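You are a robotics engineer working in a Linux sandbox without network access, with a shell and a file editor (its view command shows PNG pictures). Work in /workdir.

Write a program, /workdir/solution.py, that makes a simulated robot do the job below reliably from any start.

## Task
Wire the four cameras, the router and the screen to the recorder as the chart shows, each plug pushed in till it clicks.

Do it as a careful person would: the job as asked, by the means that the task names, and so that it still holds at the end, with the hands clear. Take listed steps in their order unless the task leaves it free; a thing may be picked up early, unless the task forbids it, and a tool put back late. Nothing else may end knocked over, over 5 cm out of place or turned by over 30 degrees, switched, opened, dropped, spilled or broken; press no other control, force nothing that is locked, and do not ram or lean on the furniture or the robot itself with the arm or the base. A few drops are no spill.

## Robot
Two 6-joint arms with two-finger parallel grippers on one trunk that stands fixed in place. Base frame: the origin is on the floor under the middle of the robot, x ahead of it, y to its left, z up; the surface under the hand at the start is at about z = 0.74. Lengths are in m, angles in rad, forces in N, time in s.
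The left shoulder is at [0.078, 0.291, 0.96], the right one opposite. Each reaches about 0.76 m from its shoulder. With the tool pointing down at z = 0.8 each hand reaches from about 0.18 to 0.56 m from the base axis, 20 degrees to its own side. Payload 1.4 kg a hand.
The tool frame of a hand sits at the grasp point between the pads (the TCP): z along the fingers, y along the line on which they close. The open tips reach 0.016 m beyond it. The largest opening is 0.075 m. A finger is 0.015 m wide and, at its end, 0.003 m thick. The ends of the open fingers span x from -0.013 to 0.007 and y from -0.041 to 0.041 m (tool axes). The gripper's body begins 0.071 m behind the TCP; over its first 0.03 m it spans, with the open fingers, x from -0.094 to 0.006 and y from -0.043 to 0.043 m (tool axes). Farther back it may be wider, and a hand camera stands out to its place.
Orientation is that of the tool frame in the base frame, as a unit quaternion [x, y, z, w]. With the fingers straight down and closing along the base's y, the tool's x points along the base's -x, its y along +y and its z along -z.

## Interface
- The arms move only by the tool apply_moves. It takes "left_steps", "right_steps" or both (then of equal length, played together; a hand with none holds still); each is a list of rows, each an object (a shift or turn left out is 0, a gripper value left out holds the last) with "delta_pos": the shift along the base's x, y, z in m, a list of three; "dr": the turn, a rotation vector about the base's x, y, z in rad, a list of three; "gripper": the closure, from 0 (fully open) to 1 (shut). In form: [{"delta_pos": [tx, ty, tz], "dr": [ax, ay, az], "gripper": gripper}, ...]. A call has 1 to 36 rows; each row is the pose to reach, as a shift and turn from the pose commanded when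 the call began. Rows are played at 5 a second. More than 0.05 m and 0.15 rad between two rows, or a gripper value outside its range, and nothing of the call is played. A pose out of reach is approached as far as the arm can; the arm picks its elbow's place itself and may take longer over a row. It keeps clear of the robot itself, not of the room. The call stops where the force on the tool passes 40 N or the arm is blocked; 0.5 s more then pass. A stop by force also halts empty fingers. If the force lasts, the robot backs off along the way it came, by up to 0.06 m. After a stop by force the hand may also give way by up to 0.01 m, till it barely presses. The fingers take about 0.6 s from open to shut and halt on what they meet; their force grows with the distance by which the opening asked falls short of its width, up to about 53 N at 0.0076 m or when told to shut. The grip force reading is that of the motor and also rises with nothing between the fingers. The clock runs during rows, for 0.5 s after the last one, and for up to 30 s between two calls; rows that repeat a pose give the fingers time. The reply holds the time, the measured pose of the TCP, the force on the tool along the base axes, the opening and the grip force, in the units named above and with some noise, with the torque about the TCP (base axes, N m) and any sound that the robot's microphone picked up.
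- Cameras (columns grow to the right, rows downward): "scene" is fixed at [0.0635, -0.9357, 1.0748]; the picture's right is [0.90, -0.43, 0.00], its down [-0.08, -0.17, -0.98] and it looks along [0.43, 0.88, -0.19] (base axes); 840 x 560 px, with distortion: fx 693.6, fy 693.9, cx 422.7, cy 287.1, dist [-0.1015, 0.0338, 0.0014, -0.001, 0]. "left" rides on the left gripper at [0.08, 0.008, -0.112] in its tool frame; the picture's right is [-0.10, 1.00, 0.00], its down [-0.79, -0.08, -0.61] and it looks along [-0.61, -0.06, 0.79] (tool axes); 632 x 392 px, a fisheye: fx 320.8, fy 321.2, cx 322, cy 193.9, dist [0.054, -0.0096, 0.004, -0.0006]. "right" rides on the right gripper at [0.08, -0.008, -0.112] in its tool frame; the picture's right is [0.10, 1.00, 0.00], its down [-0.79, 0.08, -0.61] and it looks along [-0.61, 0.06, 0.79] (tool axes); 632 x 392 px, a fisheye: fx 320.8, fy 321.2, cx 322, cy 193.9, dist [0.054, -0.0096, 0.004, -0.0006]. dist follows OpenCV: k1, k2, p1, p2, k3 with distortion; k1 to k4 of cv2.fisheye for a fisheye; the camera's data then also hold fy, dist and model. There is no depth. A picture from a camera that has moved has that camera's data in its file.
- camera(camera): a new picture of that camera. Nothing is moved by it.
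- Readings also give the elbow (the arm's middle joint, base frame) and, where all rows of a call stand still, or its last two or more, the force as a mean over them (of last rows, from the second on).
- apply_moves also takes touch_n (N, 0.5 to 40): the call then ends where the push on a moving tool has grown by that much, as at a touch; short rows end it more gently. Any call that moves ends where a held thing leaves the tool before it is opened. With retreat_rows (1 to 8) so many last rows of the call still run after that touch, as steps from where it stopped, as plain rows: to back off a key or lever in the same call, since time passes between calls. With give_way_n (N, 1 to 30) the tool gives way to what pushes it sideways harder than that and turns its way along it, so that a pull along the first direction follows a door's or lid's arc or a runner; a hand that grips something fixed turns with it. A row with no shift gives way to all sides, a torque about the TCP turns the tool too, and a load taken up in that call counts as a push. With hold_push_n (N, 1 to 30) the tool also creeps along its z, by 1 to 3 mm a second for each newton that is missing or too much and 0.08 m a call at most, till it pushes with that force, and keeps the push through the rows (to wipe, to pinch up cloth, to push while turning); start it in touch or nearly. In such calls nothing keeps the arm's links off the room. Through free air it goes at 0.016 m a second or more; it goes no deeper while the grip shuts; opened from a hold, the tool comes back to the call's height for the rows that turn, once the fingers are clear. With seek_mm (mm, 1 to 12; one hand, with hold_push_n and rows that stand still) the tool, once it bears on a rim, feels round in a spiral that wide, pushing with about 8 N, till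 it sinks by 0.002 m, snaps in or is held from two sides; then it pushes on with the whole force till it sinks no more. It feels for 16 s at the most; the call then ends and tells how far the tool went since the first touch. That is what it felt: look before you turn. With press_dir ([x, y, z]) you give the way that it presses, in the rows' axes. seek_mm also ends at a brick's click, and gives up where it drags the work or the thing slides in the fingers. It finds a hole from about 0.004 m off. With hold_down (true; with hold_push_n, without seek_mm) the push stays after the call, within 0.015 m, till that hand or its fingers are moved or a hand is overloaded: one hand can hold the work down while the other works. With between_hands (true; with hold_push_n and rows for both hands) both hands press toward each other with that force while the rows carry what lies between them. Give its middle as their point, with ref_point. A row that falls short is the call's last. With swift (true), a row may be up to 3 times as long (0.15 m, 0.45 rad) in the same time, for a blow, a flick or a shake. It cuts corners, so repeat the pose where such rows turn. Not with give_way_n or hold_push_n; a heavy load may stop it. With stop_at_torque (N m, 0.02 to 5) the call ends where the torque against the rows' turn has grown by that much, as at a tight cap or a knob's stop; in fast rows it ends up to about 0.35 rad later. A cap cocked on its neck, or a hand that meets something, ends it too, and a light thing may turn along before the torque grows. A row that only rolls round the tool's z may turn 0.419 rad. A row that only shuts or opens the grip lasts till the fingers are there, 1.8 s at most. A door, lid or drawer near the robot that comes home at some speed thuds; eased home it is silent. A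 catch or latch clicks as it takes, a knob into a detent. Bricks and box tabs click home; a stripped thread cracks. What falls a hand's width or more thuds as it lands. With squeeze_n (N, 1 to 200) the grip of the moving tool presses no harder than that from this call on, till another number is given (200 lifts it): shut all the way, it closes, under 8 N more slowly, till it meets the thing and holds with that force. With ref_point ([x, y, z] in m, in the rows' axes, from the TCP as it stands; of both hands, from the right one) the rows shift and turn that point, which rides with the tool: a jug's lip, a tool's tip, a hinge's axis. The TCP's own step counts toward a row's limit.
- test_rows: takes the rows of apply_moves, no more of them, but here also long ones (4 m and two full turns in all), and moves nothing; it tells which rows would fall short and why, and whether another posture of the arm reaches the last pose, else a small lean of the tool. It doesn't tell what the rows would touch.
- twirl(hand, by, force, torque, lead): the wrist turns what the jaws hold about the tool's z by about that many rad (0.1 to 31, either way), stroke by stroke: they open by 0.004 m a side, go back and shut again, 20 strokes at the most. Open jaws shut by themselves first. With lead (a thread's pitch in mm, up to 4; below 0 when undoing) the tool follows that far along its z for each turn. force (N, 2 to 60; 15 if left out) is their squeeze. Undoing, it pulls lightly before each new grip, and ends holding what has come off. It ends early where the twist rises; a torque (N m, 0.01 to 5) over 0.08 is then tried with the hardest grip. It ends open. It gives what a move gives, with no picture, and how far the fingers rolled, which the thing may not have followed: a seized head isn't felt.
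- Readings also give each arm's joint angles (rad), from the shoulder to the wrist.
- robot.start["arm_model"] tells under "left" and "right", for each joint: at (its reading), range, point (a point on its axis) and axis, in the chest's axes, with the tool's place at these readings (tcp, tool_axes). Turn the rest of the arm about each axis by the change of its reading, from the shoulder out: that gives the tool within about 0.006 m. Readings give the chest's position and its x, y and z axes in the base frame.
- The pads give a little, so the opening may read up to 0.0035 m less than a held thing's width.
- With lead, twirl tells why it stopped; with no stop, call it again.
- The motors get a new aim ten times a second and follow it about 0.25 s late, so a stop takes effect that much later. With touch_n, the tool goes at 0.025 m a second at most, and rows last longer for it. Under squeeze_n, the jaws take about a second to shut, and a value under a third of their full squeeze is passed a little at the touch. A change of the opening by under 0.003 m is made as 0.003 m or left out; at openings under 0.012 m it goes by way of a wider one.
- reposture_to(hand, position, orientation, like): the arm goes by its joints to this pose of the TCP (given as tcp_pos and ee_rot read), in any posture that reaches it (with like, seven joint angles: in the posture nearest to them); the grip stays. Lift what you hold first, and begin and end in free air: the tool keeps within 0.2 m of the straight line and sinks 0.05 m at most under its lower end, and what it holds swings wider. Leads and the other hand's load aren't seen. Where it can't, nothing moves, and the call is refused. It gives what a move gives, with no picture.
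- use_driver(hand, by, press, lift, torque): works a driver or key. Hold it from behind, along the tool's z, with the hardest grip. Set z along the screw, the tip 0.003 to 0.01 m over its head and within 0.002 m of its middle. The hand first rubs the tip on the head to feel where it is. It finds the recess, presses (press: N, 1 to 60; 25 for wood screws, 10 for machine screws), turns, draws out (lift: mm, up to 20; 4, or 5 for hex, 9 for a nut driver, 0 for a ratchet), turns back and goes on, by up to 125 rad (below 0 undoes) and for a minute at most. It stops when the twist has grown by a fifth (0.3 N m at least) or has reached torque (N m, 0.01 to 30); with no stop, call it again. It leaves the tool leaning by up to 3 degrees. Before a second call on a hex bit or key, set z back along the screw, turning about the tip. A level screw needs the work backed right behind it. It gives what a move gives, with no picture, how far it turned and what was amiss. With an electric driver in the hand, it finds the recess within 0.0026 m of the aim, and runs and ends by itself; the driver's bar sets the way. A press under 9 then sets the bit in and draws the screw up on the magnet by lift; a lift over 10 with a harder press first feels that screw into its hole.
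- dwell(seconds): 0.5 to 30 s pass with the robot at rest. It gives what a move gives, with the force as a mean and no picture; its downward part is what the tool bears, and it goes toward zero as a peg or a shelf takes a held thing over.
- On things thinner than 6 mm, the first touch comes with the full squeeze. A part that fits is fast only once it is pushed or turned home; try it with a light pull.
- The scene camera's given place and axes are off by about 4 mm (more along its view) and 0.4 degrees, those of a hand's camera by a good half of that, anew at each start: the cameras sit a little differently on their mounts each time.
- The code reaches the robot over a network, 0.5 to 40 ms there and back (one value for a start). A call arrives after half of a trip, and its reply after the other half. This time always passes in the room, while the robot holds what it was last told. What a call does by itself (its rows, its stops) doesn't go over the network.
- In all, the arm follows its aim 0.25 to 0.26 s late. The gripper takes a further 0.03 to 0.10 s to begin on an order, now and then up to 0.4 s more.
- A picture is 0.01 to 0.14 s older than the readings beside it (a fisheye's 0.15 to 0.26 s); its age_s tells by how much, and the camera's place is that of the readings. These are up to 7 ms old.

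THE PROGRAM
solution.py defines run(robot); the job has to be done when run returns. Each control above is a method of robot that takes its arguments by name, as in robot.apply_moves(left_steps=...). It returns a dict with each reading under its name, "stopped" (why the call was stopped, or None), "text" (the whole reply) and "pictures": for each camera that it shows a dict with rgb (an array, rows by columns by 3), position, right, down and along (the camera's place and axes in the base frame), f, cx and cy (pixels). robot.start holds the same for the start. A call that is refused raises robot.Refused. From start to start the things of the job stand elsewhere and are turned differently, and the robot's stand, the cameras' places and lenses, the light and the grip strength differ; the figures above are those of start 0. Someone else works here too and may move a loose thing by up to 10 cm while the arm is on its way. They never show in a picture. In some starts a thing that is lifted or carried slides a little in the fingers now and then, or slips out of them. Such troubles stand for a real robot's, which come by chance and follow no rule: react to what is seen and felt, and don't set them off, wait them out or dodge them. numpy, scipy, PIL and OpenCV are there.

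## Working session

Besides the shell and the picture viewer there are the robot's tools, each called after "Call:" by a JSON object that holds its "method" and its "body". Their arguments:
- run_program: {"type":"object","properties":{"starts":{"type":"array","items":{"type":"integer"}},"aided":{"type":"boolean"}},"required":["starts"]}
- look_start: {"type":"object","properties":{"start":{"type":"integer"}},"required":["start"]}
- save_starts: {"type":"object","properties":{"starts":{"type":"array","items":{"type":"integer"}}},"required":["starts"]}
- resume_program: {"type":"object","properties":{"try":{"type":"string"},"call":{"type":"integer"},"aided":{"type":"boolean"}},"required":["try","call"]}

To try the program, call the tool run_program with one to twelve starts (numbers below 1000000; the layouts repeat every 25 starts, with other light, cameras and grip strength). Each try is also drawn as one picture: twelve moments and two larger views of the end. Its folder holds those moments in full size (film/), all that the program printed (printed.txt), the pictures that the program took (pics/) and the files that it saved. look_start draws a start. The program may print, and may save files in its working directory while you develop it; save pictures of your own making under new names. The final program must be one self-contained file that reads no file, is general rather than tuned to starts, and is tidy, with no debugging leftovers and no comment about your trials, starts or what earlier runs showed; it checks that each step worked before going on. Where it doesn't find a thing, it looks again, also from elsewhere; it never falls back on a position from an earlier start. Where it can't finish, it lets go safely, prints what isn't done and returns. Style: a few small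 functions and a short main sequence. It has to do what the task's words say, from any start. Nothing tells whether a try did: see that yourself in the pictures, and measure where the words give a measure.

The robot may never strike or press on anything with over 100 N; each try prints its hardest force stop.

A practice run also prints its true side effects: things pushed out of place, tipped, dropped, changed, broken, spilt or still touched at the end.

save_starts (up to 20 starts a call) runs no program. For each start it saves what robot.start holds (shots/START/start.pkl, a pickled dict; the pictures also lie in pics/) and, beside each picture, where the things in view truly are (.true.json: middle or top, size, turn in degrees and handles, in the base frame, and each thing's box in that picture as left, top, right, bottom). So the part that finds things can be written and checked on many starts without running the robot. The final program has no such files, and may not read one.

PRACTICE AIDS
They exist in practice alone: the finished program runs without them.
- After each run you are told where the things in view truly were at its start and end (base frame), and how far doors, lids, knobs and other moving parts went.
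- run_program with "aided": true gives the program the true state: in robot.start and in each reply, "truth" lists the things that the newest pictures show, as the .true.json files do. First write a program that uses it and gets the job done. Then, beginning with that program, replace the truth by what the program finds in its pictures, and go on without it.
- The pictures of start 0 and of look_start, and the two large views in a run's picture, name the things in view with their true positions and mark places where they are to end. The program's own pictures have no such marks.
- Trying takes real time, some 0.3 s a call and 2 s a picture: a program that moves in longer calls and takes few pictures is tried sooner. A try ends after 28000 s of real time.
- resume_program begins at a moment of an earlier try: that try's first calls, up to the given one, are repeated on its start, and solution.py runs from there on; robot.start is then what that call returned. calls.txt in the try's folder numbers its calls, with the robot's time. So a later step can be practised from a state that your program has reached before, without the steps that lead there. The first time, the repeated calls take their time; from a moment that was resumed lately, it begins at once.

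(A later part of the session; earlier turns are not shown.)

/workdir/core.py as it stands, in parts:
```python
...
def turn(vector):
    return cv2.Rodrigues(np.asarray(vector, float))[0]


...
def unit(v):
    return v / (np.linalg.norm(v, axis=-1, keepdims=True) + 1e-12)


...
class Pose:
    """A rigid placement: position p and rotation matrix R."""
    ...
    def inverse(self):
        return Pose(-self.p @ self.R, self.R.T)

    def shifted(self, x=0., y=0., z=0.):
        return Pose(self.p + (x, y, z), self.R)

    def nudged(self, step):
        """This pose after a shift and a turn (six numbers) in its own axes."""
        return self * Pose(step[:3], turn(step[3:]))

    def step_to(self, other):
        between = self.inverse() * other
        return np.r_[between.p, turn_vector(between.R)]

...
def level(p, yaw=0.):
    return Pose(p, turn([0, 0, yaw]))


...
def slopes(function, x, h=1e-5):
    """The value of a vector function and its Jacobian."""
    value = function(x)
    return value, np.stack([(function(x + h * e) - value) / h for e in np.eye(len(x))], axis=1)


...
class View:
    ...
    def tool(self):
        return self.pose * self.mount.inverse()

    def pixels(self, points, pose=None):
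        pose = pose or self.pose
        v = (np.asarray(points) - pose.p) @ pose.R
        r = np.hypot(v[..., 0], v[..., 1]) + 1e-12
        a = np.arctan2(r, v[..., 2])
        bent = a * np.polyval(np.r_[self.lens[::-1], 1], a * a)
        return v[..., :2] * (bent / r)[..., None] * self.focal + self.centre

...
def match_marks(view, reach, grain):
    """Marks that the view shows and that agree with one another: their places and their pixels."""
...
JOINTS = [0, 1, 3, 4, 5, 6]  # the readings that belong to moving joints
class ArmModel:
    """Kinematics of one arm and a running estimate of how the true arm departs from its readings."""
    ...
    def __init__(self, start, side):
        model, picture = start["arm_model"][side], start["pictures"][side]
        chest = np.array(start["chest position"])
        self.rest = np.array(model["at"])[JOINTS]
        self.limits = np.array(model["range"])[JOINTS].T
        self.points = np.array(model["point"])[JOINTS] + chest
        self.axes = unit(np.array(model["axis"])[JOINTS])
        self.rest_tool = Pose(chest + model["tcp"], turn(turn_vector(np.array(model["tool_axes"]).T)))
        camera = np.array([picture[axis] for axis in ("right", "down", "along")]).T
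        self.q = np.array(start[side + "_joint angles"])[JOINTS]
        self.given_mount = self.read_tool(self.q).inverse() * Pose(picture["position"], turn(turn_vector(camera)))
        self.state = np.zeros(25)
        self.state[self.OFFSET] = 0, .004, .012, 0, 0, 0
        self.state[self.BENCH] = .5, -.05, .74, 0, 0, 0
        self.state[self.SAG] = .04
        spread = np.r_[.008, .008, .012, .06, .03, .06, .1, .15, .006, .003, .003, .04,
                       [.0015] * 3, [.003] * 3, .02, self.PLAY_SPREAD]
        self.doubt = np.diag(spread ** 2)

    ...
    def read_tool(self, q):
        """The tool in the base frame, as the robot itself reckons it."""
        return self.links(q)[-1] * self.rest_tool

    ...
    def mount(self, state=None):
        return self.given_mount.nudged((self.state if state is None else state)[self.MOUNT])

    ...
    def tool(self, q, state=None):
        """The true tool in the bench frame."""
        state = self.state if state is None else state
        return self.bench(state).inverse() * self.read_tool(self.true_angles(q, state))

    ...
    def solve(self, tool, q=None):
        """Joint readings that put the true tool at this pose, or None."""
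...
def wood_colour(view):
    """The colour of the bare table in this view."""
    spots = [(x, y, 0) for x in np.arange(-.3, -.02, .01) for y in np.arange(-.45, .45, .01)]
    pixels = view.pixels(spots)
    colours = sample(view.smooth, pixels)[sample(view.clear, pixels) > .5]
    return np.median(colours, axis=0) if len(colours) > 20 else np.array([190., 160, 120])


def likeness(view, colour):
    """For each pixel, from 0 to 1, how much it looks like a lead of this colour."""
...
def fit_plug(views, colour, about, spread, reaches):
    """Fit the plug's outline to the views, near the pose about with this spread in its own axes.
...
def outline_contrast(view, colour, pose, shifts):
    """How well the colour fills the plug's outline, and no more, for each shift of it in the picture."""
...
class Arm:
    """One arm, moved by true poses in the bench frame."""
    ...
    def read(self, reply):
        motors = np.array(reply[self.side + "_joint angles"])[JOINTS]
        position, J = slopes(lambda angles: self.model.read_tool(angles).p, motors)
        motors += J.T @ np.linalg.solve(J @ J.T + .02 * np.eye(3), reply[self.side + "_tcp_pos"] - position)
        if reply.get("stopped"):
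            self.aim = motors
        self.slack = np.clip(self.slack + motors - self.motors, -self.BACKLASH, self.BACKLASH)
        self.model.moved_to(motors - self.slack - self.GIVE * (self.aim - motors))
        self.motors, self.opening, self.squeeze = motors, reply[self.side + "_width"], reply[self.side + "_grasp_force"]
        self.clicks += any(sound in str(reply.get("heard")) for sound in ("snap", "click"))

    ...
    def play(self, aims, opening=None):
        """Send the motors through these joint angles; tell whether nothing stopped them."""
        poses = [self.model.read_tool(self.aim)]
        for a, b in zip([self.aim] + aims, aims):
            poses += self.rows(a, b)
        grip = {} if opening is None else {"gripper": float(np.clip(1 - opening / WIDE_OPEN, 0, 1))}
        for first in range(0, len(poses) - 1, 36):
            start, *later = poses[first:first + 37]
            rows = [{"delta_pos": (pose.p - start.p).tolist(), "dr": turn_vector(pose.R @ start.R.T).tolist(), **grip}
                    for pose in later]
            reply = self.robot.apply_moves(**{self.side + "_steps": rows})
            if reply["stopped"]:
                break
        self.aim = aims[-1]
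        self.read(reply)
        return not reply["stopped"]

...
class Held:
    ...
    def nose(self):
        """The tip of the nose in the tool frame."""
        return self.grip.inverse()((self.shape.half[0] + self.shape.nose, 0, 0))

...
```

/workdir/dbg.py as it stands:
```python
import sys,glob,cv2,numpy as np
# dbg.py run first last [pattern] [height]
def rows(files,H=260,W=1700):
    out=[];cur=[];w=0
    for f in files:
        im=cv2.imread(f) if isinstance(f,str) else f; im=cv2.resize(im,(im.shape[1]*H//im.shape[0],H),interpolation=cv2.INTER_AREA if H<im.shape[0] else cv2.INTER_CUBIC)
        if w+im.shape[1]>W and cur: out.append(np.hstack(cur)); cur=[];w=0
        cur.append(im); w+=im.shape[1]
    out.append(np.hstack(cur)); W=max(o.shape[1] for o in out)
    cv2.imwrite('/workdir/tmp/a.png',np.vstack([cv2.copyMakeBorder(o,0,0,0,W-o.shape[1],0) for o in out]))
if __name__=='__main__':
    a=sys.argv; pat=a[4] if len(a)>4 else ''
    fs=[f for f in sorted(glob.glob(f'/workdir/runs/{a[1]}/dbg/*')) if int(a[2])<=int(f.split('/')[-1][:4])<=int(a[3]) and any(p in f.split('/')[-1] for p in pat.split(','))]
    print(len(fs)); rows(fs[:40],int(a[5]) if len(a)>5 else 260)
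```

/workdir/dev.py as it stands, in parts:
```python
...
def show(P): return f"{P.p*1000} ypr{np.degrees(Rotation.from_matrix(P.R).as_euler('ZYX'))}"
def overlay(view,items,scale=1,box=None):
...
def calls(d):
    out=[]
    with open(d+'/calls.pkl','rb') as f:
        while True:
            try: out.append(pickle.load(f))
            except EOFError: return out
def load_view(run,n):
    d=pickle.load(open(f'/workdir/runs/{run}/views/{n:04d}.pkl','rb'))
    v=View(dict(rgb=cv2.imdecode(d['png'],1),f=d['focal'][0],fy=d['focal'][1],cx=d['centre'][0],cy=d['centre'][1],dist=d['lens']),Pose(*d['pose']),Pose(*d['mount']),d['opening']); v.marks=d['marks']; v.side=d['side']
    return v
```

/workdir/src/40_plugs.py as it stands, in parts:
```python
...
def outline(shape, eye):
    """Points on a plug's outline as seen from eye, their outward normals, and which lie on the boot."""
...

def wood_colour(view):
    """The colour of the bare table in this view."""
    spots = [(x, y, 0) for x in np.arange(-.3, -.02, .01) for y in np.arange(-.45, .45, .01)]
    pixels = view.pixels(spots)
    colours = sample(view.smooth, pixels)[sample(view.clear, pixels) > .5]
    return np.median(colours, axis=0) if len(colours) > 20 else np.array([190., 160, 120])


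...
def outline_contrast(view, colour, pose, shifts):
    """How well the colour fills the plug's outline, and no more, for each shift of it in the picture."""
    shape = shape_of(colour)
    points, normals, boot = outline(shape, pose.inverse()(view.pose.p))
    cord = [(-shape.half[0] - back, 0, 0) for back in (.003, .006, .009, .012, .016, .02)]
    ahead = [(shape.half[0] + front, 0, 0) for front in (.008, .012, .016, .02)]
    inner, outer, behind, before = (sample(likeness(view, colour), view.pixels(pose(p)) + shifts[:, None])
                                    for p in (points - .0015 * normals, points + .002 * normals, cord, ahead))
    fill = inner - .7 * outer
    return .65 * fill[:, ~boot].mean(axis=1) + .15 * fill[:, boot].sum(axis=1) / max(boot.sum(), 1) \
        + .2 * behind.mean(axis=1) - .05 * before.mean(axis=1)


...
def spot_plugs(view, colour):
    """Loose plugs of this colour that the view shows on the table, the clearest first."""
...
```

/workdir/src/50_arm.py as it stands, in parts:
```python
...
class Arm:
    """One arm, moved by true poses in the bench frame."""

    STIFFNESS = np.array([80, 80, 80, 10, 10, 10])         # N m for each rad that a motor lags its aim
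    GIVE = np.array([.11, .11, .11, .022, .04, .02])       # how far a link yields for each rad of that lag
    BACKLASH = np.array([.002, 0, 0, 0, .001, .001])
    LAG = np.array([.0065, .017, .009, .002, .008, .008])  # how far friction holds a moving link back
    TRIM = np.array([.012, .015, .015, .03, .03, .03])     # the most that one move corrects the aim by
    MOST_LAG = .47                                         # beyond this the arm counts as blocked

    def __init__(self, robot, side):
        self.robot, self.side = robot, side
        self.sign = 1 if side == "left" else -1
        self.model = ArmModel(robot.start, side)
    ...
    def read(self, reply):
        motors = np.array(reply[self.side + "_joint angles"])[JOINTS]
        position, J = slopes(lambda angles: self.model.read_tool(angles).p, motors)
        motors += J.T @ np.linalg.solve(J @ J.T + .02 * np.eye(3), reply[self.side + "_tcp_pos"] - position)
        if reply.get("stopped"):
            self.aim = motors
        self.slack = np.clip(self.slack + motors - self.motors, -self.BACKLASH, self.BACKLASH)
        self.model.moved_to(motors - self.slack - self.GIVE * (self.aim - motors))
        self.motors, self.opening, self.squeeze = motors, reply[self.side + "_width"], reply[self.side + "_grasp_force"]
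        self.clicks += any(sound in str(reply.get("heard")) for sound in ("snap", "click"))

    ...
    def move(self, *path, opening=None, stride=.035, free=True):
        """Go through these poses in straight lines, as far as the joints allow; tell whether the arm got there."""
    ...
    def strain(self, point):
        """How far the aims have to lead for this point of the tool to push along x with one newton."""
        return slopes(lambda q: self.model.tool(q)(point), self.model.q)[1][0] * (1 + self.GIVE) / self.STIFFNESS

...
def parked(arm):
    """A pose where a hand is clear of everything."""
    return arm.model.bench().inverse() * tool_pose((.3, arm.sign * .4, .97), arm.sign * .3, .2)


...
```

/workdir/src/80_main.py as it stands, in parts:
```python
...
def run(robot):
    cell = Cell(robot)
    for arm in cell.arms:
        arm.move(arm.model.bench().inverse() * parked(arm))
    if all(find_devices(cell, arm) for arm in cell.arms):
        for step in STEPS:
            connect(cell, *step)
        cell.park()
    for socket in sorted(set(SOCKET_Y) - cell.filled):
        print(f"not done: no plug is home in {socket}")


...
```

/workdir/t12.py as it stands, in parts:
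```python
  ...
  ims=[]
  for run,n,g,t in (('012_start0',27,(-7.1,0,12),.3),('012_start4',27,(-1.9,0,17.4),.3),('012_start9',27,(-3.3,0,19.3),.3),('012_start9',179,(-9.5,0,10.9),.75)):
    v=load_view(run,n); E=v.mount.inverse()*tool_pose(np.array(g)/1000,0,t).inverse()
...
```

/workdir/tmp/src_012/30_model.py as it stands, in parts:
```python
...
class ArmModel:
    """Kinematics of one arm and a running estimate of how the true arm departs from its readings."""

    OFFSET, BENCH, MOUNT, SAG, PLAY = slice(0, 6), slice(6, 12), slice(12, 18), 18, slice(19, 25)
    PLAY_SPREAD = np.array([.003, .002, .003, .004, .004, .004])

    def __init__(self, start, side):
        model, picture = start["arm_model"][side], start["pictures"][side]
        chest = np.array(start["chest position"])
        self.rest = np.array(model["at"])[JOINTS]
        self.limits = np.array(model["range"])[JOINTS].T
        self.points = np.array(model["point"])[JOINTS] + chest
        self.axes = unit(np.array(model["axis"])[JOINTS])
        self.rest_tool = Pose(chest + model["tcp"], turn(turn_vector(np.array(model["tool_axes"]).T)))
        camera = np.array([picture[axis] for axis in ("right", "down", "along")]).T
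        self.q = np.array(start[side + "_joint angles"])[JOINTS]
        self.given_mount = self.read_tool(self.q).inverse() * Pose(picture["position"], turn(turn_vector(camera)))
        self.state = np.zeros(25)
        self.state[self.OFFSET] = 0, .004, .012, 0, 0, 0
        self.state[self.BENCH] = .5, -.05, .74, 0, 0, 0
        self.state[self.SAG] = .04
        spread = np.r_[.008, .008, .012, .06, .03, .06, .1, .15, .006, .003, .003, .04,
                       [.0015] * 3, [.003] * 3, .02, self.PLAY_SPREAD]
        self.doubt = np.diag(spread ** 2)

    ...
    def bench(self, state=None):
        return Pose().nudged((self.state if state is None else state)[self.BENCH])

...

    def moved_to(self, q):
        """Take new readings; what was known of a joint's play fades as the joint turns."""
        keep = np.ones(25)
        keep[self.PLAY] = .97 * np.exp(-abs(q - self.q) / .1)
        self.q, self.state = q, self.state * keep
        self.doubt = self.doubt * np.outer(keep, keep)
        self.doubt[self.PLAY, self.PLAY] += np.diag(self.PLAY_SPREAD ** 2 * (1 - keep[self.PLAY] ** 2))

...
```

```bash
cd /workdir && grep -vE "slip|spot|grasp|refined" runs/013_start4/out.txt | cut -c1-100 | sed -n 5,100p
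```

```text
[  14   29.8] ===== 0 ('white', 'ROUTER') {} resume at 14
[  26   59.5] shut 0.0152 53.2 pad [0.9 0.  8. ] tilt 0.44 tipz 8.7
[  31   66.5] measure 0.40 [-0.3 -2.1 -1. ] [-0.3  4.7  0.1] pad [0.3 2.  8.9] tilt 0.52
[  31   66.5] FAILED ROUTER
[  35   76.5] laid [-142.6   -4.4   47.7] ypr[-45.9  -1.1  -0.4]
[  48  100.5] shut 0.0152 53.4 pad [0.4 0.  1.8] tilt 0.72 tipz 1.4
[  53  107.3] measure 0.55 [ 0.5 -0.2  1.5] [ 0.2 -1.   0. ] pad [-0.1  0.2  0.3] tilt 0.70
[  64  125.5] enter True (0, 0.001) [3.6 0.7 0.1] [-7.6, 2.5, 3.5]
[  66  127.0]    push 6 nose [  6.6 203.5  45.3] ang [0.2 0.  0.4] [-3.8, 0.2, -0.8]
[  68  128.5]    push 10 nose [  5.8 201.6  43.4] ang [-0.1  0.4 -0.1] [-15.3, 2.4, 1.0]
[  70  131.3]    push 14 nose [  7.9 203.1  43.9] ang [ 0.  -0.2  0.3] [-21.6, 3.1, 0.4]
   [#72 t=134.0] {'heard': 'snap'}
[  72  134.0]    push 18 nose [ 11.6 201.5  44. ] ang [-0.5 -1.   0.2] [-21.3, 2.8, -0.5]
[  73  135.6]    push 0 nose [ 14.5 201.8  46.6] ang [-0.2 -0.2  0. ] [0.5, -3.4, 1.4]
[  73  135.6] press True [14.5 -0.1  1.6]
[  76  138.9] PLUGGED ROUTER
[  76  138.9] ===== 1 ('white', 'NET') {} resume at 75
[  89  163.0] shut 0.0152 52.7 pad [1.7 0.  4.2] tilt 0.72 tipz 1.1
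[  94  169.8] measure 0.46 [ 0.1 -1.9  0.9] [ 0.1 -0.2 -0.2] pad [1.6 1.9 3.3] tilt 0.72
[ 105  188.8] enter True (0, 0.001) [11.8  0.7  3. ] [-5.8, 1.8, 0.4]
[ 107  190.3]    push 6 nose [ 13.1 119.3  43.5] ang [0.6 0.6 0.3] [-3.0, -3.0, -0.6]
[ 109  191.8]    push 10 nose [ 10.5 115.6  44.3] ang [0.4 0.3 0.1] [-17.5, 7.3, 0.3]
[ 111  194.5]    push 14 nose [ 11.8 117.1  44.2] ang [0.6 0.3 0.3] [-19.8, 4.3, 0.4]
[ 113  197.3]    push 18 nose [ 12.8 119.6  44.7] ang [ 1.1 -0.3  0.8] [-23.4, 3.3, -0.2]
[ 115  200.1]    push 22 nose [ 11.5 118.   44.1] ang [ 0.7 -0.3  0.7] [-27.4, 3.9, 2.2]
[ 117  202.9]    push 26 nose [ 11.9 118.   44.6] ang [ 0.6 -0.2  0.7] [-35.3, 7.0, 0.7]
[ 118  204.4]    push 0 nose [ 13.2 115.1  48.8] ang [-0.4  0.1 -0.1] [3.4, -2.4, -3.4]
[ 118  204.4] press False [13.2  0.1  3.8]
[ 123  212.0] measure 0.53 [ 0.  -1.6  0.7] [ 0.1 -2.8 -0.1] pad [1.9 1.6 3.2] tilt 0.67
[ 130  223.8] enter True (0, 0.0025) [12.2  0.2  2.2] [-3.0, 0.5, -0.7]
[ 132  225.3]    push 6 nose [ 13.8 116.4  39.6] ang [-0.4  0.2  0.2] [-3.3, -3.1, -5.4]
[ 134  226.8]    push 10 nose [ 14.8 113.   43.6] ang [-0.8 -0.3 -0.1] [-10.6, 1.4, -0.6]
[ 136  229.6]    push 14 nose [ 15.7 113.8  43.2] ang [-0.3 -0.2 -0.1] [-17.3, 1.0, 0.0]
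[ 138  232.3]    push 18 nose [ 15.6 114.   43.6] ang [ 0.  -0.5  0.3] [-29.3, 6.8, 0.9]
[ 140  235.1]    push 22 nose [ 14.7 114.7  43.4] ang [ 0.1 -0.5  0.3] [-31.6, 4.1, -0.2]
   [#142 t=238.1] {'stopped': 'stopped in row 10 (left hand): the force on the tool passed its limit
[ 142  238.1]    push 26 nose [ 17.5 114.9  49.1] ang [-0.5 -0.8 -0.1] [-2.0, -3.1, -0.2]
[ 143  239.7]    push 0 nose [ 17.1 114.2  49. ] ang [-0.  -0.  -0.1] [1.4, -3.4, -0.1]
[ 143  239.7] press False [17.1 -0.8  4. ]
[ 144  242.6]    off [ -9.  10.   4. -38.  25.   3.] [2.4, -1.7, -2.0] tcp [-46.6 122.6  54.1]
[ 148  247.7] measure 0.46 [ 0.1 -1.5  0.5] [-0.1  0.1 -0.2] pad [1.6 1.5 3.3] tilt 0.72
[ 157  262.2] enter True (0.001, 0.001) [12.6  0.3  1.9] [-5.8, 1.9, 1.1]
[ 159  263.7]    push 6 nose [ 15.2 115.9  42.1] ang [-0.2  0.6  0.1] [-2.0, -2.8, -3.3]
[ 161  265.2]    push 10 nose [ 15.2 112.4  42.4] ang [-0.7  0.3 -0.1] [-14.6, 2.4, -0.3]
[ 163  267.9]    push 14 nose [ 17.4 114.   42.7] ang [-0.2  0.   0. ] [-19.9, 3.7, -0.2]
[ 165  270.7]    push 18 nose [ 17.2 113.8  43.9] ang [ 0.2 -0.1  0.1] [-26.5, 6.5, -0.7]
[ 167  273.4]    push 22 nose [ 17.6 113.5  43.6] ang [ 0.1 -0.3 -0.1] [-30.6, 4.2, -1.5]
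[ 169  276.2]    push 26 nose [ 17.3 113.   44.6] ang [ 0.  -0.4  0. ] [-35.1, 6.1, 0.0]
[ 170  277.8]    push 0 nose [ 19.6 112.   48.4] ang [-0.4 -0.2 -0.1] [-0.7, 0.0, -1.1]
[ 170  277.8] press False [19.6 -3.   3.4]
[ 171  280.7]    off [ -42.   64.  -50. -127.    5.  -28.] [20.0, -8.3, -13.6] tcp [-17.4 114.9  55.
   [#172 t=281.9] {'stopped': 'stopped in row 3 (left hand): the force on the tool passed its limit 
[ 172  281.9]    off [-116.  173.   80. -801.  256. -197.] [16.5, -8.5, -17.7] tcp [-20.1 114.3  57.
[ 172  281.9] move failed left [-169.9  114.9   85. ] ypr[-178.3   17.2 -180. ]
   [#173 t=283.0] {'stopped': 'stopped in row 4 (left hand): the force on the tool passed its limit 
[ 173  283.0]    off [-285.  347. -439.  -74. -215. -283.] [-0.7, 0.3, 0.8] tcp [-21.4 102.2  66.4]
[ 173  283.0] move failed left [-169.9  114.9   85. ] ypr[-168.8   48.9 -169.6]
[ 175  286.3]    off [-13.   7.  31. -10.  35.  -4.] [-1.9, 2.3, 0.7] tcp [-165.9  130.4   89.7]
[ 176  286.3] measure 0.52 [ 0.6  0.1 -0.1] [-0.1 11.3  0.1] pad [0.3 0.  4. ] tilt 0.92
[ 176  286.3] FAILED NET
[ 180  295.3] laid [-143.3   13.5   48.6] ypr[-23.1  -0.2  -0. ]
[ 188  310.9]    off [ -2. -10.   2. -35.  -2.  -1.] [1.6, 0.0, 2.9] tcp [-152.5   24.5   19.6]
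[ 189  312.3] shut 0.015 53.0 pad [9.3 0.  4.8] tilt 0.72 tipz 3.1
[ 194  319.0] measure 0.53 [ 1.2 -0.5  3. ] [ 0.1  1.  -0.8] pad [8.1 0.6 1.9] tilt 0.74
[ 194  319.0] FAILED NET
[ 198  328.8] laid [-139.9    9.2   52.2] ypr[-46.4  -1.8  -0. ]
[ 199  332.1]    off [  4.  16. -32.  15.   2.   8.] [-2.4, 5.4, -1.0] tcp [-230.7  -63.2  140.6]
[ 209  348.4] shut 0.015 53.4 pad [1.3 0.  1.8] tilt 0.72 tipz 1.0
[ 214  355.2] measure 0.51 [ 0.5 -0.4  1.5] [ 0.1  1.4 -0.6] pad [0.7 0.4 0.2] tilt 0.74
[ 223  370.2] enter True (0, 0.001) [ 2.9 -1.3 -0.4] [-7.1, 3.1, 0.7]
[ 225  371.8]    push 6 nose [  6.5 114.7  44.3] ang [-0.3  0.2  0.2] [-8.6, 2.4, 1.9]
[ 227  373.3]    push 10 nose [  8.  115.4  44.2] ang [ 0. -0.  0.] [-14.0, 2.1, 0.5]
[ 229  376.2]    push 14 nose [  9.3 115.1  44.6] ang [ 0.1 -0.1  0.3] [-12.9, -1.2, -0.4]
   [#231 t=378.9] {'heard': 'snap'}
[ 231  378.9]    push 18 nose [ 13.6 115.4  43.2] ang [ 0.1 -0.5  0.1] [-21.4, 4.6, 0.4]
[ 232  380.4]    push 0 nose [ 16.  116.   46.3] ang [-0.3 -0.   0.1] [1.8, -1.7, -1.5]
[ 232  380.4] press True [16.   1.   1.3]
[ 235  383.7] PLUGGED NET
not done: no plug is home in 1
not done: no plug is home in 2
not done: no plug is home in 3
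not done: no plug is home in 4
not done: no plug is home in GATE
not done: no plug is home in JETTY
not done: no plug is home in MONITOR
not done: no plug is home in PORCH
not done: no plug is home in SCREEN
not done: no plug is home in YARD
[ 236  388.1] END real 848 cpu 45 missing {'MONITOR', 'JETTY', '1', '4', 'SCREEN', 'YARD', '2', 'POR
```

```bash
cd /workdir && python dbg.py 013_start4 18 108 spot,hover,held,0106 230
```

```text
17
```

View /workdir/tmp/a.png

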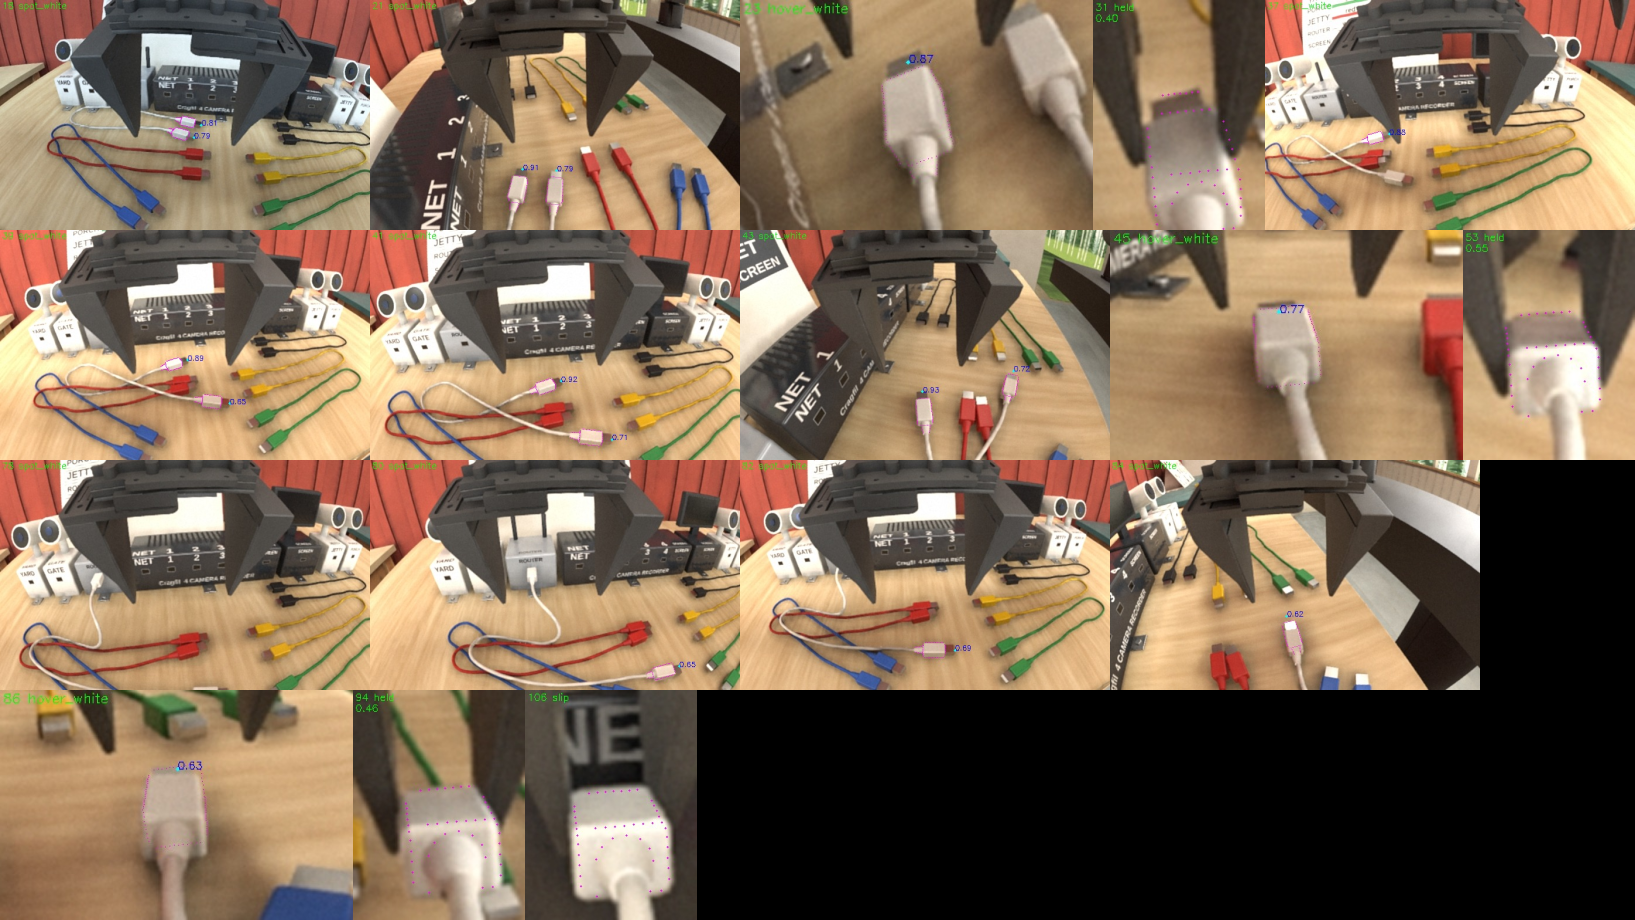

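```bash
cd /workdir && cat > t13.py <<'E'
from dev import *
import dbg
ims=[]
for run,n in (('013_start4',84),('013_start4',86),('013_start4',37),('013_start9',16)):
    v=load_view(run,n); wood=np.log(wood_colour(v)+10); r,g,b=np.moveaxis(v.shades-wood,2,0); tint=wood[0]-wood[2]; print(wood_colour(v),tint)
    G=lambda a: cv2.cvtColor((np.clip(a,0,1)*255).astype(np.uint8),cv2.COLOR_GRAY2BGR)
    ims+= [x[::-1,::-1][100:,100:550].copy() for x in (v.rgb[:,:,::-1],G(likeness(v,'white')),cv2.applyColorMap(G((b-r)/tint*.66+.33),cv2.COLORMAP_JET),G(likeness(v,'black')))]
dbg.rows(ims,260)
E
python t13.py
```

```text
[223.3 181.7 131.6] 0.4993515
[211.4 171.7 124.7] 0.4973383
[225.2 183.5 134.9] 0.4843874
[171.3 147.1 116.1] 0.36312056
```

View /workdir/tmp/a.png

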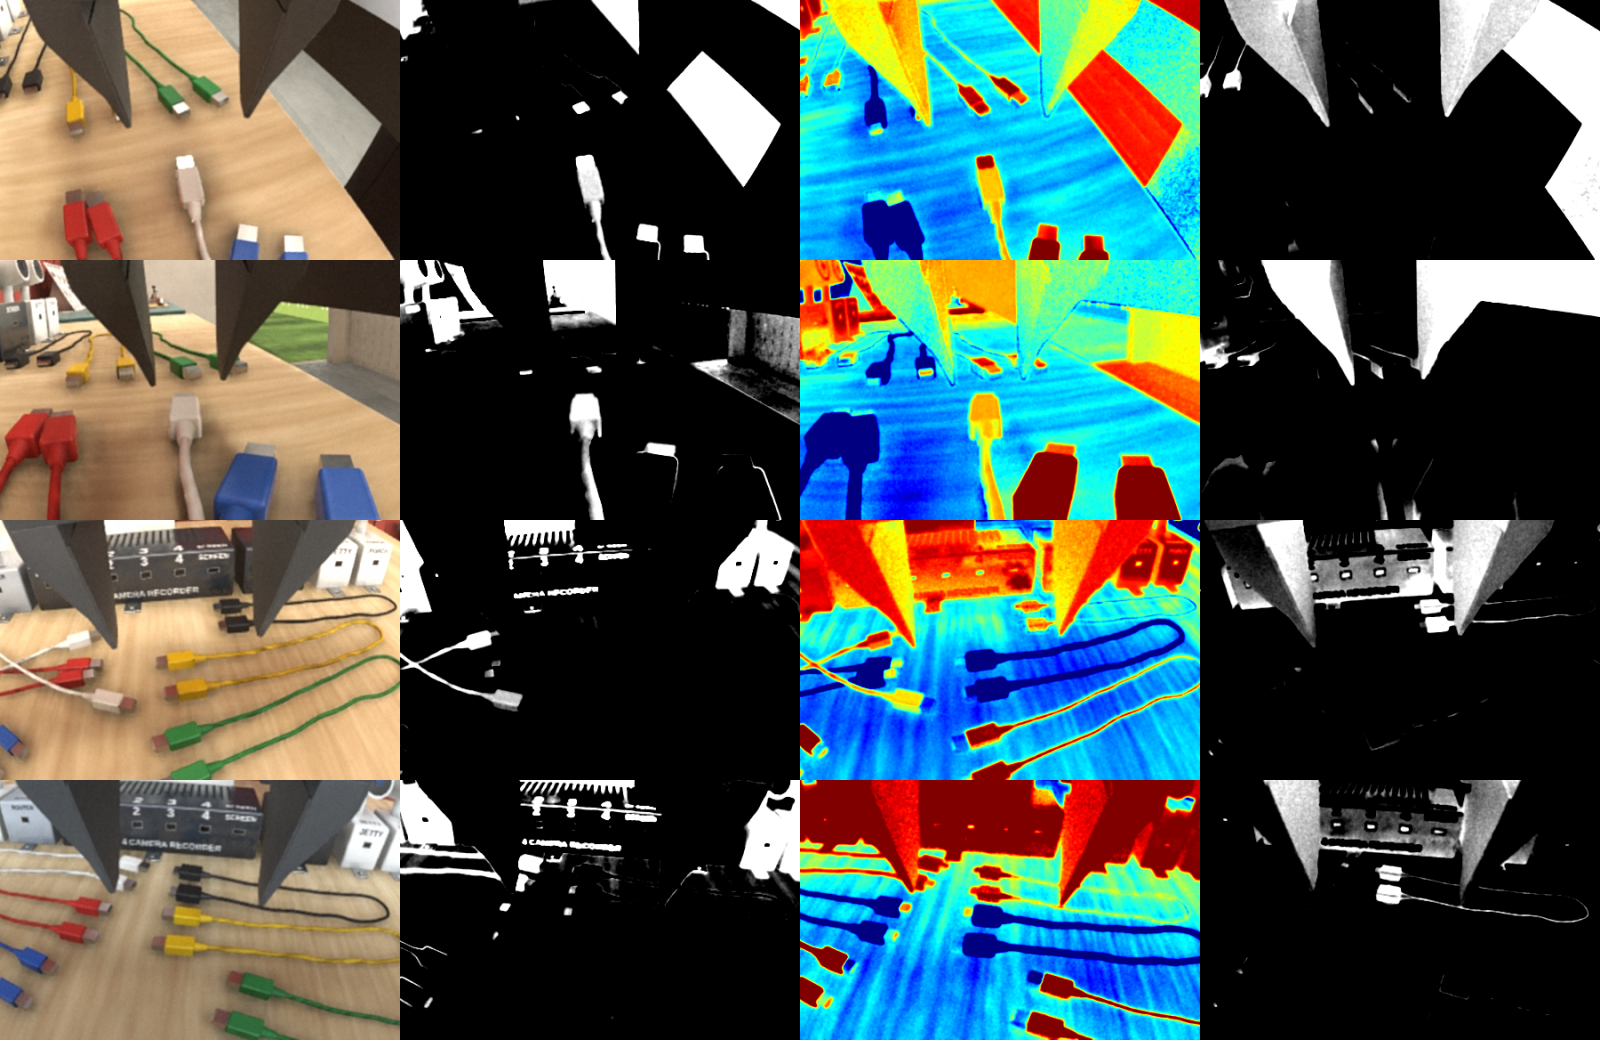

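```bash
cd /workdir && cat > t14.py <<'E'
from dev import *
import glob,os
from scipy.optimize import least_squares
np.set_printoptions(precision=3)
def replay(run,side='left'):
    cs=calls('runs/'+run); m=ArmModel(cs[0][2],side); aim=m.q.copy(); cmd=m.read_tool(aim); out=[]; mot=aim; stops=0
    def ik(P,q):
        for _ in range(8):
            e,J=slopes(lambda a:P.step_to(m.read_tool(a)),q); q=q-np.linalg.solve(J,e)
        return q
    for i,(n,kw,r) in enumerate(cs):
        if n=='apply_moves' and side+'_steps' in kw:
            row=kw[side+'_steps'][-1]; cmd=Pose(cmd.p+row['delta_pos'],turn(row['dr'])@cmd.R)
            mot=np.array(r[side+'_joint angles'])[JOINTS]
            p,J=slopes(lambda a:m.read_tool(a).p,mot); mot=mot+J.T@np.linalg.solve(J@J.T+.02*np.eye(3),r[side+'_tcp_pos']-p)
            if r['stopped']: break
            aim=ik(cmd,mot)
        out.append((i,n,mot,aim-mot))
    return m,out
for run in ('013_start4','013_start9'):
    m,out=replay(run)
    for i,n,mot,lag in out[22:27]: print(i,n,m.read_tool(mot).p*1000,(lag*1000).round())
    D=[]
    for i,n,mot,lag in out:
        if os.path.exists(f'runs/{run}/views/{i:04d}.pkl'):
            v=load_view(run,i)
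            if v.side=='left' and v.marks>=9 and v.tool.p[0]>-.05 and v.tool.p[2]>.045: D.append((i,mot,lag,v))
    st=pickle.load(open(f'runs/{run}/state_14.pkl','rb'))[0].arms[0].model
    for i,mot,lag,v in D:
        q=st.solve(v.pose*st.mount().inverse(),mot); print(i,(lag*1000).round(),((mot-q)*1000).round(1))
E
python t14.py | head -80
```

```text
22 apply_moves [450.619 -15.78  784.492] [ -7.   9.  -3. -14. -14.  -7.]
23 camera [450.619 -15.78  784.492] [ -7.   9.  -3. -14. -14.  -7.]
24 apply_moves [460.52  -21.295 763.603] [ -7.  14.  10. -12. -10.  -7.]
25 apply_moves [461.291 -21.017 763.631] [ -9.  18.  -6. -18.   4. -11.]
26 apply_moves [466.135 -23.801 767.87 ] [-8. 19.  3. -9.  2. -9.]
57 [-7. 13. -8.  4. -9. -6.] [-1.6  1.7  1.   2.2  5.7  0.2]
59 [ -4.  16. -15.   8.  -5.  -9.] [-1.5  2.2  0.9  2.2  6.   0.8]
61 [ -7.   9.  -4.  -0. -10.  -8.] [-1.2  1.7  2.2  0.8  6.9  0.1]
63 [-5. 11. -8.  8. -7. -6.] [-1.7  2.   0.2  3.7  5.8 -1.2]
65 [-15.  16. -22. -53.   6.  -5.] [-3.3  3.1  0.1  1.8  7.8  1.1]
67 [ -10.   -3.  -14. -120.   42.    5.] [-2.4  0.7  1.  -1.6 11.5  3.5]
69 [ -30.   -8.  -53. -195.   61.   -7.] [-5.6  2.6 -2.5 -1.2 12.8  1.8]
71 [ -42.  -14.  -79. -253.   83.    5.] [-5.4  3.6 -5.7  0.4 17.2  4.8]
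76 [  6. -23.  10.   9.  10.   5.] [ 3.1 -0.3  2.6  0.6  8.4  1.5]
98 [ -5.  14. -13.   3.  -5.  -3.] [-2.3  2.  -1.7  5.9  2.6  2.3]
100 [-11.  14. -14.   8. -14.  -9.] [-1.9  2.6 -2.2  5.6  3.5  2.6]
102 [ -6.  13. -13.   7.  -7. -10.] [-2.6  2.6 -2.3  5.5  2.5  2. ]
104 [ -7.  11. -15.  16.  -9.  -4.] [-1.4  2.8 -2.2  5.3  4.3  2.7]
106 [ -9.   9. -19. -21.   7.  -2.] [-3.4  2.9 -3.   5.   4.7  1.5]
108 [ -12.  -23.  -19. -113.   58.   -4.] [-3.9  0.9 -1.7  1.   9.1  3.2]
110 [ -44.   -2.  -56. -173.   68.    5.] [-6.3  3.8 -5.8  2.8 11.   6.3]
112 [ -54.  -11.  -66. -243.  100.    9.] [-7.5  4.7 -7.7  2.5 14.   6.4]
114 [ -72.  -16.  -87. -304.  119.   11.] [-9.6  4.7 -9.1  2.4 16.   8.1]
116 [ -88.  -22. -106. -363.  153.    6.] [-12.2   4.3  -9.4   1.1  16.2  10.4]
127 [ -7.  15. -18.  10.  -8.  -4.] [-3.4  4.6 -3.2  6.   1.4 -0.1]
129 [-8. 12. -9.  4. -9. -9.] [-2.3  3.5 -2.6  5.3  2.6  0.7]
131 [-12.   5. -11. -29.  10.  -1.] [-3.6  3.5 -2.7  3.8  3.7  1.6]
133 [-16. -35. -24. -93.  66.  -8.] [-3.6  0.5  0.3 -1.  10.   3.7]
135 [ -44.    0.  -62. -149.   86.    5.] [-6.8  4.2 -4.6  1.5 11.   5.9]
137 [ -60.   -6.  -77. -235.  117.    9.] [-8.7  5.3 -5.1 -2.8 11.7  5.5]
139 [ -77.  -12.  -93. -314.  142.    3.] [-10.5   7.   -7.4  -2.8  15.6   7. ]
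141 [ -91.  -17. -110. -391.  181.    4.] [-12.6   8.2  -9.3  -4.   17.8   7.6]
22 apply_moves [503.808  -7.141 781.263] [ -5.  17. -17.  -7.  -6.  -4.]
23 camera [503.808  -7.141 781.263] [ -5.  17. -17.  -7.  -6.  -4.]
24 apply_moves [514.835  -7.898 757.651] [-4. 20.  0. -1.  2.  6.]
25 apply_moves [513.138 -10.696 757.89 ] [  4.  19.  12. -11. -10.  -4.]
26 apply_moves [517.736 -13.983 761.696] [  4.  24.   6.  19. -10.  -3.]
52 [ -8.  12. -12.   9. -12.  -8.] [-3.6  4.1  1.2  2.   1.9 -4.5]
54 [ -8.  15. -18.  17. -12.  -7.] [-3.7  3.8  2.   0.7  1.8 -3.4]
56 [ -8.   7. -23. -52.  10.  -4.] [-4.7  3.7  3.7 -3.8  4.4 -4.9]
58 [ -16.   -3.  -37. -135.   35.    1.] [-5.2  4.5  3.2 -8.3  5.7 -1.9]
60 [ -23.  -12.  -54. -229.   53.   -7.] [ -6.2   5.6   0.6 -10.6   6.3  -1.6]
62 [ -31.  -20.  -71. -330.   59.    9.] [ -7.    7.8  -2.7 -13.1   8.9  -1. ]
64 [ -40.  -20. -109. -399.   77.    1.] [ -7.8   9.7  -6.9 -14.5   9.4  -1.3]
66 [ -43.  -23. -109. -443.   83.   -2.] [ -8.5  10.2  -7.7 -16.5   9.6   0.4]
```

```bash
cd /workdir && python - <<'E'
s=open('t14.py').read()
s=s[:s.index("for run in ('013_start4'")]
open('t14.py','w').write(s)
E
cat > t15.py <<'E'
from t14 import *
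for run,side,stf in (('013_start4','left',14),('013_start9','left',14),('012_start9','right',16),('012_start0','left',16),('012_start4','right',16),('012_start0','right',16)):
    m,out=replay(run,side); D=[]
    for i,n,mot,lag in out:
        if os.path.exists(f'runs/{run}/views/{i:04d}.pkl'):
            v=load_view(run,i)
            if v.side==side and v.marks>=9 and v.tool.p[0]>-.05 and v.tool.p[2]>.045:
                D.append((i,mot,lag,v,*match_marks(v,(2,2),.25)))
    st=pickle.load(open(f'runs/{run}/state_{stf}.pkl','rb'))[0].arms[side=='right'].model
    if not D or max(abs(d[2][3]) for d in D)<.1: continue
    groups=sorted({round(d[3].tool.p[1]/.04) for d in D})
    def res(x,mode):
        r=[]
        for i,mot,lag,v,pl,px in D:
            g=groups.index(round(v.tool.p[1]/.04)); q=mot-x[:6]*lag+x[8+6*g:14+6*g]
            q[1]-=x[6]*lag[3]*mode; P=(st.tool(q)*st.mount()).shifted(x=x[7]*lag[3]*mode)
            r.append((v.pixels(pl,P)-px).ravel()/.15)
        return np.r_[np.concatenate(r),(x[:6]-Arm.GIVE)/.1,x[6:8]/.1]
    for mode in (0,1):
        s=least_squares(res,np.r_[Arm.GIVE,np.zeros(2+6*len(groups))],args=(mode,),loss='soft_l1',max_nfev=12)
        print(run,side,len(D),mode,'%.0f'%s.cost,len(s.fun),s.x[:8],np.sqrt(np.diag(np.linalg.inv(s.jac.T@s.jac)))[:8])
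E
python t15.py; python - <<'E'
import sys; sys.path.insert(0,'/workdir')
from dev import *
cs=calls('/workdir/runs/013_start9'); print(cs[65][2]['text']); print(cs[67][2]['stopped'])
E
```

```text
013_start4 left 27 0 3532 786 [ 0.122  0.102  0.092 -0.012  0.052  0.02  -0.     0.   ] [0.004 0.003 0.005 0.003 0.005 0.024 0.1   0.1  ]
013_start4 left 27 1 2889 786 [ 0.115  0.108  0.105  0.012  0.045  0.02  -0.022  0.007] [0.003 0.004 0.006 0.004 0.005 0.029 0.001 0.001]
013_start9 left 8 0 677 228 [ 0.152  0.048  0.05   0.02   0.079  0.019 -0.     0.   ] [0.011 0.015 0.006 0.005 0.009 0.039 0.1   0.1  ]
013_start9 left 8 1 383 228 [ 0.114  0.108  0.106  0.016  0.044  0.02  -0.021  0.006] [0.007 0.036 0.015 0.008 0.012 0.039 0.004 0.002]
t: 126.0
left_tcp_pos: [0.5384, 0.1662, 0.7932]
left_ee_rot: [0.01, 0.981, 0.024, 0.192]
left_ft_force: [-30.3, 2.1, 0.1]
left_wrist_torque: [-0.18, -0.87, 0.0]
left_width: 0.0151
left_grasp_force: 55.7
left_joint angles: [0.302, 0.86, 0.0, 1.354, 0.567, 1.723, 0.253]
left_elbow: [0.2701, 0.2351, 1.132]
right_tcp_pos: [0.2972, -0.3927, 0.974]
right_ee_rot: [0.182, 0.98, 0.001, 0.085]
right_ft_force: [-2.4, 2.0, -1.4]
right_wrist_torque: [-0.07, -0.03, -0.05]
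right_width: 0.0749
right_grasp_force: 0.1
right_joint angles: [-0.393, -0.052, 0.0, 1.885, 1.143, 1.534, -0.023]
right_elbow: [0.0659, -0.302, 1.224]
left joints allow a turn about the tool's z of: [2.269, -1.745]
chest position: [-0.0005, 0.0001, 0.9599]
chest axes: [[1.0, 0.0, 0.0006], [0.0, 1.0, 0.0], [-0.0006, 0.0, 1.0]]
stopped in row 2 (left hand): the force on the tool passed its limit at 40 N (the readings are from after the stop); the commanded pose is now the measured one
```

```bash
cd /workdir && python - <<'E'
def edit(p,*pairs):
    s=open(p).read()
    for a,b in pairs:
        assert s.count(a)==1,(p,a,s.count(a)); s=s.replace(a,b)
    open(p,'w').write(s)
def between(p,a,b,new):
    s=open(p).read(); i=s.index(a); j=s.index(b,i) if b else len(s); open(p,'w').write(s[:i]+new+s[j:])
import inspect
open('ed.py','w').write('''def edit(p,*pairs):
    s=open(p).read()
    for a,b in pairs:
        assert s.count(a)==1,(p,a,s.count(a)); s=s.replace(a,b)
    open(p,'w').write(s)
def between(p,a,b,new):
    s=open(p).read(); i=s.index(a); j=s.index(b,i) if b else len(s); open(p,'w').write(s[:i]+new+s[j:])
''')
edit('src/30_model.py',
("        self.state = np.zeros(25)\n","        self.sway = Pose()\n        self.state = np.zeros(25)\n"),
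("        return Pose().nudged((self.state if","        return self.sway.nudged((self.state if"),
('''    def moved_to(self, q):
        """Take new readings; what was known of a joint's play fades as the joint turns."""
''','''    def moved_to(self, q, lean):
        """Take new readings and the stand's backward lean; what was known of a joint's play fades as it turns."""
        self.sway = self.WAIST * Pose(R=turn([0, lean, 0])) * self.WAIST.inverse()
'''),
("    PLAY_SPREAD = np.array([.003, .002, .003, .004, .004, .004])\n","    PLAY_SPREAD = np.array([.003, .002, .003, .004, .004, .004])\n    WAIST = Pose((.08, 0, .65))  # where the stand bends under a push\n"))
edit('src/50_arm.py',
("        self.model.moved_to(motors - self.slack - self.GIVE * (self.aim - motors))","        lag = self.aim - motors\n        self.model.moved_to(motors - self.slack - self.GIVE * lag, -self.SWAY * lag[3])"),
("    BACKLASH =","    SWAY = .021                                            # the same of the stand, for the wrist's lag\n    BACKLASH ="),
("        return slopes(lambda q: self.model.tool(q)(point), self.model.q)[1][0] * (1 + self.GIVE) / self.STIFFNESS",
"        lag = slopes(lambda q: self.model.tool(q)(point), self.model.q)[1][0] / self.STIFFNESS\n        return lag * (1 + self.GIVE) - self.SWAY * lag[3] * np.eye(6)[1]"))
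edit('src/40_plugs.py',
('''def wood_colour(view):''','''def before_stem(shape, eye, points):
    """Which of these points are seen against the plug's own boot or nose."""
    stem = np.array([(-.0165, .0045), (-.02, .004), (-.024, .0035), (.0185, .006), (.0215, .006)])
    offsets = np.cross(unit(points - eye)[:, None], stem[:, :1] * (1, 0, 0) - eye)
    return (np.linalg.norm(offsets, axis=2) < stem[:, 1]).any(axis=1)


def wood_colour(view):'''.replace("shape, eye, points","eye, points")),
('''    points, normals, boot = outline(shape, pose.inverse()(view.pose.p))
    cord =''','''    eye = pose.inverse()(view.pose.p)
    points, normals, boot = outline(shape, eye)
    cord ='''),
("for front in (.008, .012, .016, .02)]","for front in (.018, .021, .024)]"),
("    fill = inner - .7 * outer\n","    fill = inner - np.where(before_stem(eye, points + .002 * normals), .15, .9) * outer\n"))
edit('src/80_main.py',("arm.move(arm.model.bench().inverse() * parked(arm))","arm.move(parked(arm))"))
E
sh build.sh; cat > t13.py <<'E'
from dev import *
for run,n in (('013_start4',84),('013_start4',82),('013_start4',80),('013_start4',37),('013_start4',39),('013_start4',21),('013_start9',16),('013_start9',39),('013_start9',120)):
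    v=load_view(run,n); t=time.time(); print(n,[f'{s.pose.p*1000} {np.degrees(s.pose.heading):.0f} q{s.quality:.2f}' for s in spot_plugs(v,'white')],'%.1f'%(time.time()-t))
E
python t13.py; grep -E "\[ +(84|82|80|37|39|21) .*spot" runs/013_start4/out.txt | cut -c1-150; ls shots | wc -l; head -30 t7.py
```

```text
84 ['[-207.8   32.4    6.5] -94 q0.62'] 1.0
82 ['[-206.    43.6    6.8] -101 q0.70'] 0.2
80 ['[-203.5   41.6    5.4] -91 q0.69'] 0.9
37 ['[-78.6  62.7   5.9] -72 q0.92', '[-172.4   14.6    6. ] -107 q0.59'] 1.5
39 ['[-79.4  61.4   6.4] -72 q0.91', '[-172.9   12.3    5.9] -106 q0.66'] 1.2
21 ['[-38.4  67.    5.3] -106 q0.93', '[-76.9  78.2   5. ] -106 q0.85'] 0.8
16 [] 1.5
39 ['[-74.1   0.4   4.3] -76 q0.93', '[-158.2  -15.1    6.4] -90 q0.63'] 1.4
120 ['[-181.   -22.4    6.3] -83 q0.93', '[-161.2   26.6    6.2] 164 q0.75'] 0.7
[  21   47.9] spot white marks 5 ['[-38.4  67.    5.3] -106 q0.91', '[-77.5  75.6   4.1] -105 q0.79']
[  37   79.9] spot white marks 15 ['[-78.6  62.7   5.9] -72 q0.88']
[  39   83.3] spot white marks 16 ['[-79.4  61.4   6.4] -72 q0.89', '[-172.9   12.3    5.9] -106 q0.65']
[  80  144.8] spot white marks 13 ['[-203.6   41.9    5.6] -91 q0.65']
[  82  147.8] spot white marks 17 ['[-206.    43.6    6.8] -101 q0.69']
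[  84  153.6] spot white marks 8 ['[-207.8   32.4    6.5] -94 q0.62']
25
from dev import *
def proj(p,pts):
    R=np.array([p[k] for k in('right','down','along')]); v=(np.array(pts,float)-p['position'])@R.T
    return cv2.projectPoints(v,np.zeros(3),np.zeros(3),np.array([[p['f'],0,p['cx']],[0,p['fy'],p['cy']],[0,0,1.]]),np.array(p['dist'],float))[0][:,0]
def box(im,f,lo,hi,c):
    C=np.array(list(product(*zip(lo,hi))))
    for i,j in combinations(range(8),2):
        if bin(i^j).count('1')==1:
            cv2.polylines(im,[f(np.linspace(C[i],C[j],8)).round().astype(np.int32)],False,c,1)
ims=[]
for s,side in((0,'right'),(9,'left')):
    st=pickle.load(open(f'shots/{s}/start.pkl','rb')); p=st['pictures']['scene']
    T=Pose(st[side+'_tcp_pos'],Rotation.from_quat(st[side+'_ee_rot']).as_matrix())
    c=proj(p,[T([0,0,-.1])])[0]; o=np.clip((c-(120,130)).astype(int),0,None)
    im=cv2.resize((255*(p['rgb'][o[1]:o[1]+260,o[0]:o[0]+240,::-1]/255.)**.6).astype(np.uint8),None,fx=3.5,fy=3.5,interpolation=cv2.INTER_CUBIC)
    f=lambda x:(proj(p,T(x))-o+.5)*3.5
    box(im,f,(-.094,-.043,-.101),(.006,.043,-.071),(0,255,0))
    sg=1 if side=='left' else -1
    box(im,f,(.065,sg*.008-.018,-.135),(.1,sg*.008+.018,-.1),(0,0,255))
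    ims.append(im)
tile(ims,2)
```

```bash
cd /workdir && cat > t13.py <<'E'
from dev import *
import dbg
np.set_printoptions(precision=2)
ims=[]
for run,n,p,yaw in (('013_start4',84,(-.2078,.0324,.0065),-94),('013_start9',39,(-.1582,-.0151,.0064),-90),('013_start4',39,(-.1729,.0123,.0059),-106)):
    v=load_view(run,n); P=level(p,np.radians(yaw))
    print(np.array([outline_contrast(v,'white',P*Pose((d,0,0)),np.zeros((1,2)))[0] for d in np.arange(-.014,.005,.002)]))
    for d in (0,-.008):
        Q,f=fit_plug([v],'white',P*Pose((d,0,0)),(.005, .005, .001, .08, .04, .2),(4,2,2)); print(show(Q),f,outline_contrast(v,'white',Q,np.zeros((1,2))))
        ims.append(overlay(v,[('white',Q,'')],4,(P.p,(100,100))))
dbg.rows(ims,270)
E
python t13.py
```

```text
[0.52 0.58 0.67 0.73 0.76 0.75 0.73 0.68 0.62 0.52]
[-208.76   31.92    5.76] ypr[-97.96   0.36  -7.96] 0.5319148936170213 [0.75]
[-208.18   37.03    4.99] ypr[-97.94   0.69  -6.97] 0.648936170212766 [0.82]
[0.45 0.51 0.57 0.59 0.67 0.73 0.75 0.74 0.71 0.64]
[-158.52  -15.12    5.55] ypr[-89.91  -0.88 -24.17] 0.38461538461538464 [0.89]
[-156.16   -4.98    6.47] ypr[-87.94   0.55   3.98] 0.2717391304347826 [0.44]
[0.37 0.39 0.42 0.45 0.48 0.51 0.58 0.63 0.52 0.48]
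[-172.35   12.11    5.21] ypr[-105.44    3.29   -7.91] 0.67 [0.66]
[-170.86   19.47    5.68] ypr[-104.19    0.12    0.2 ] 0.34 [0.41]
```

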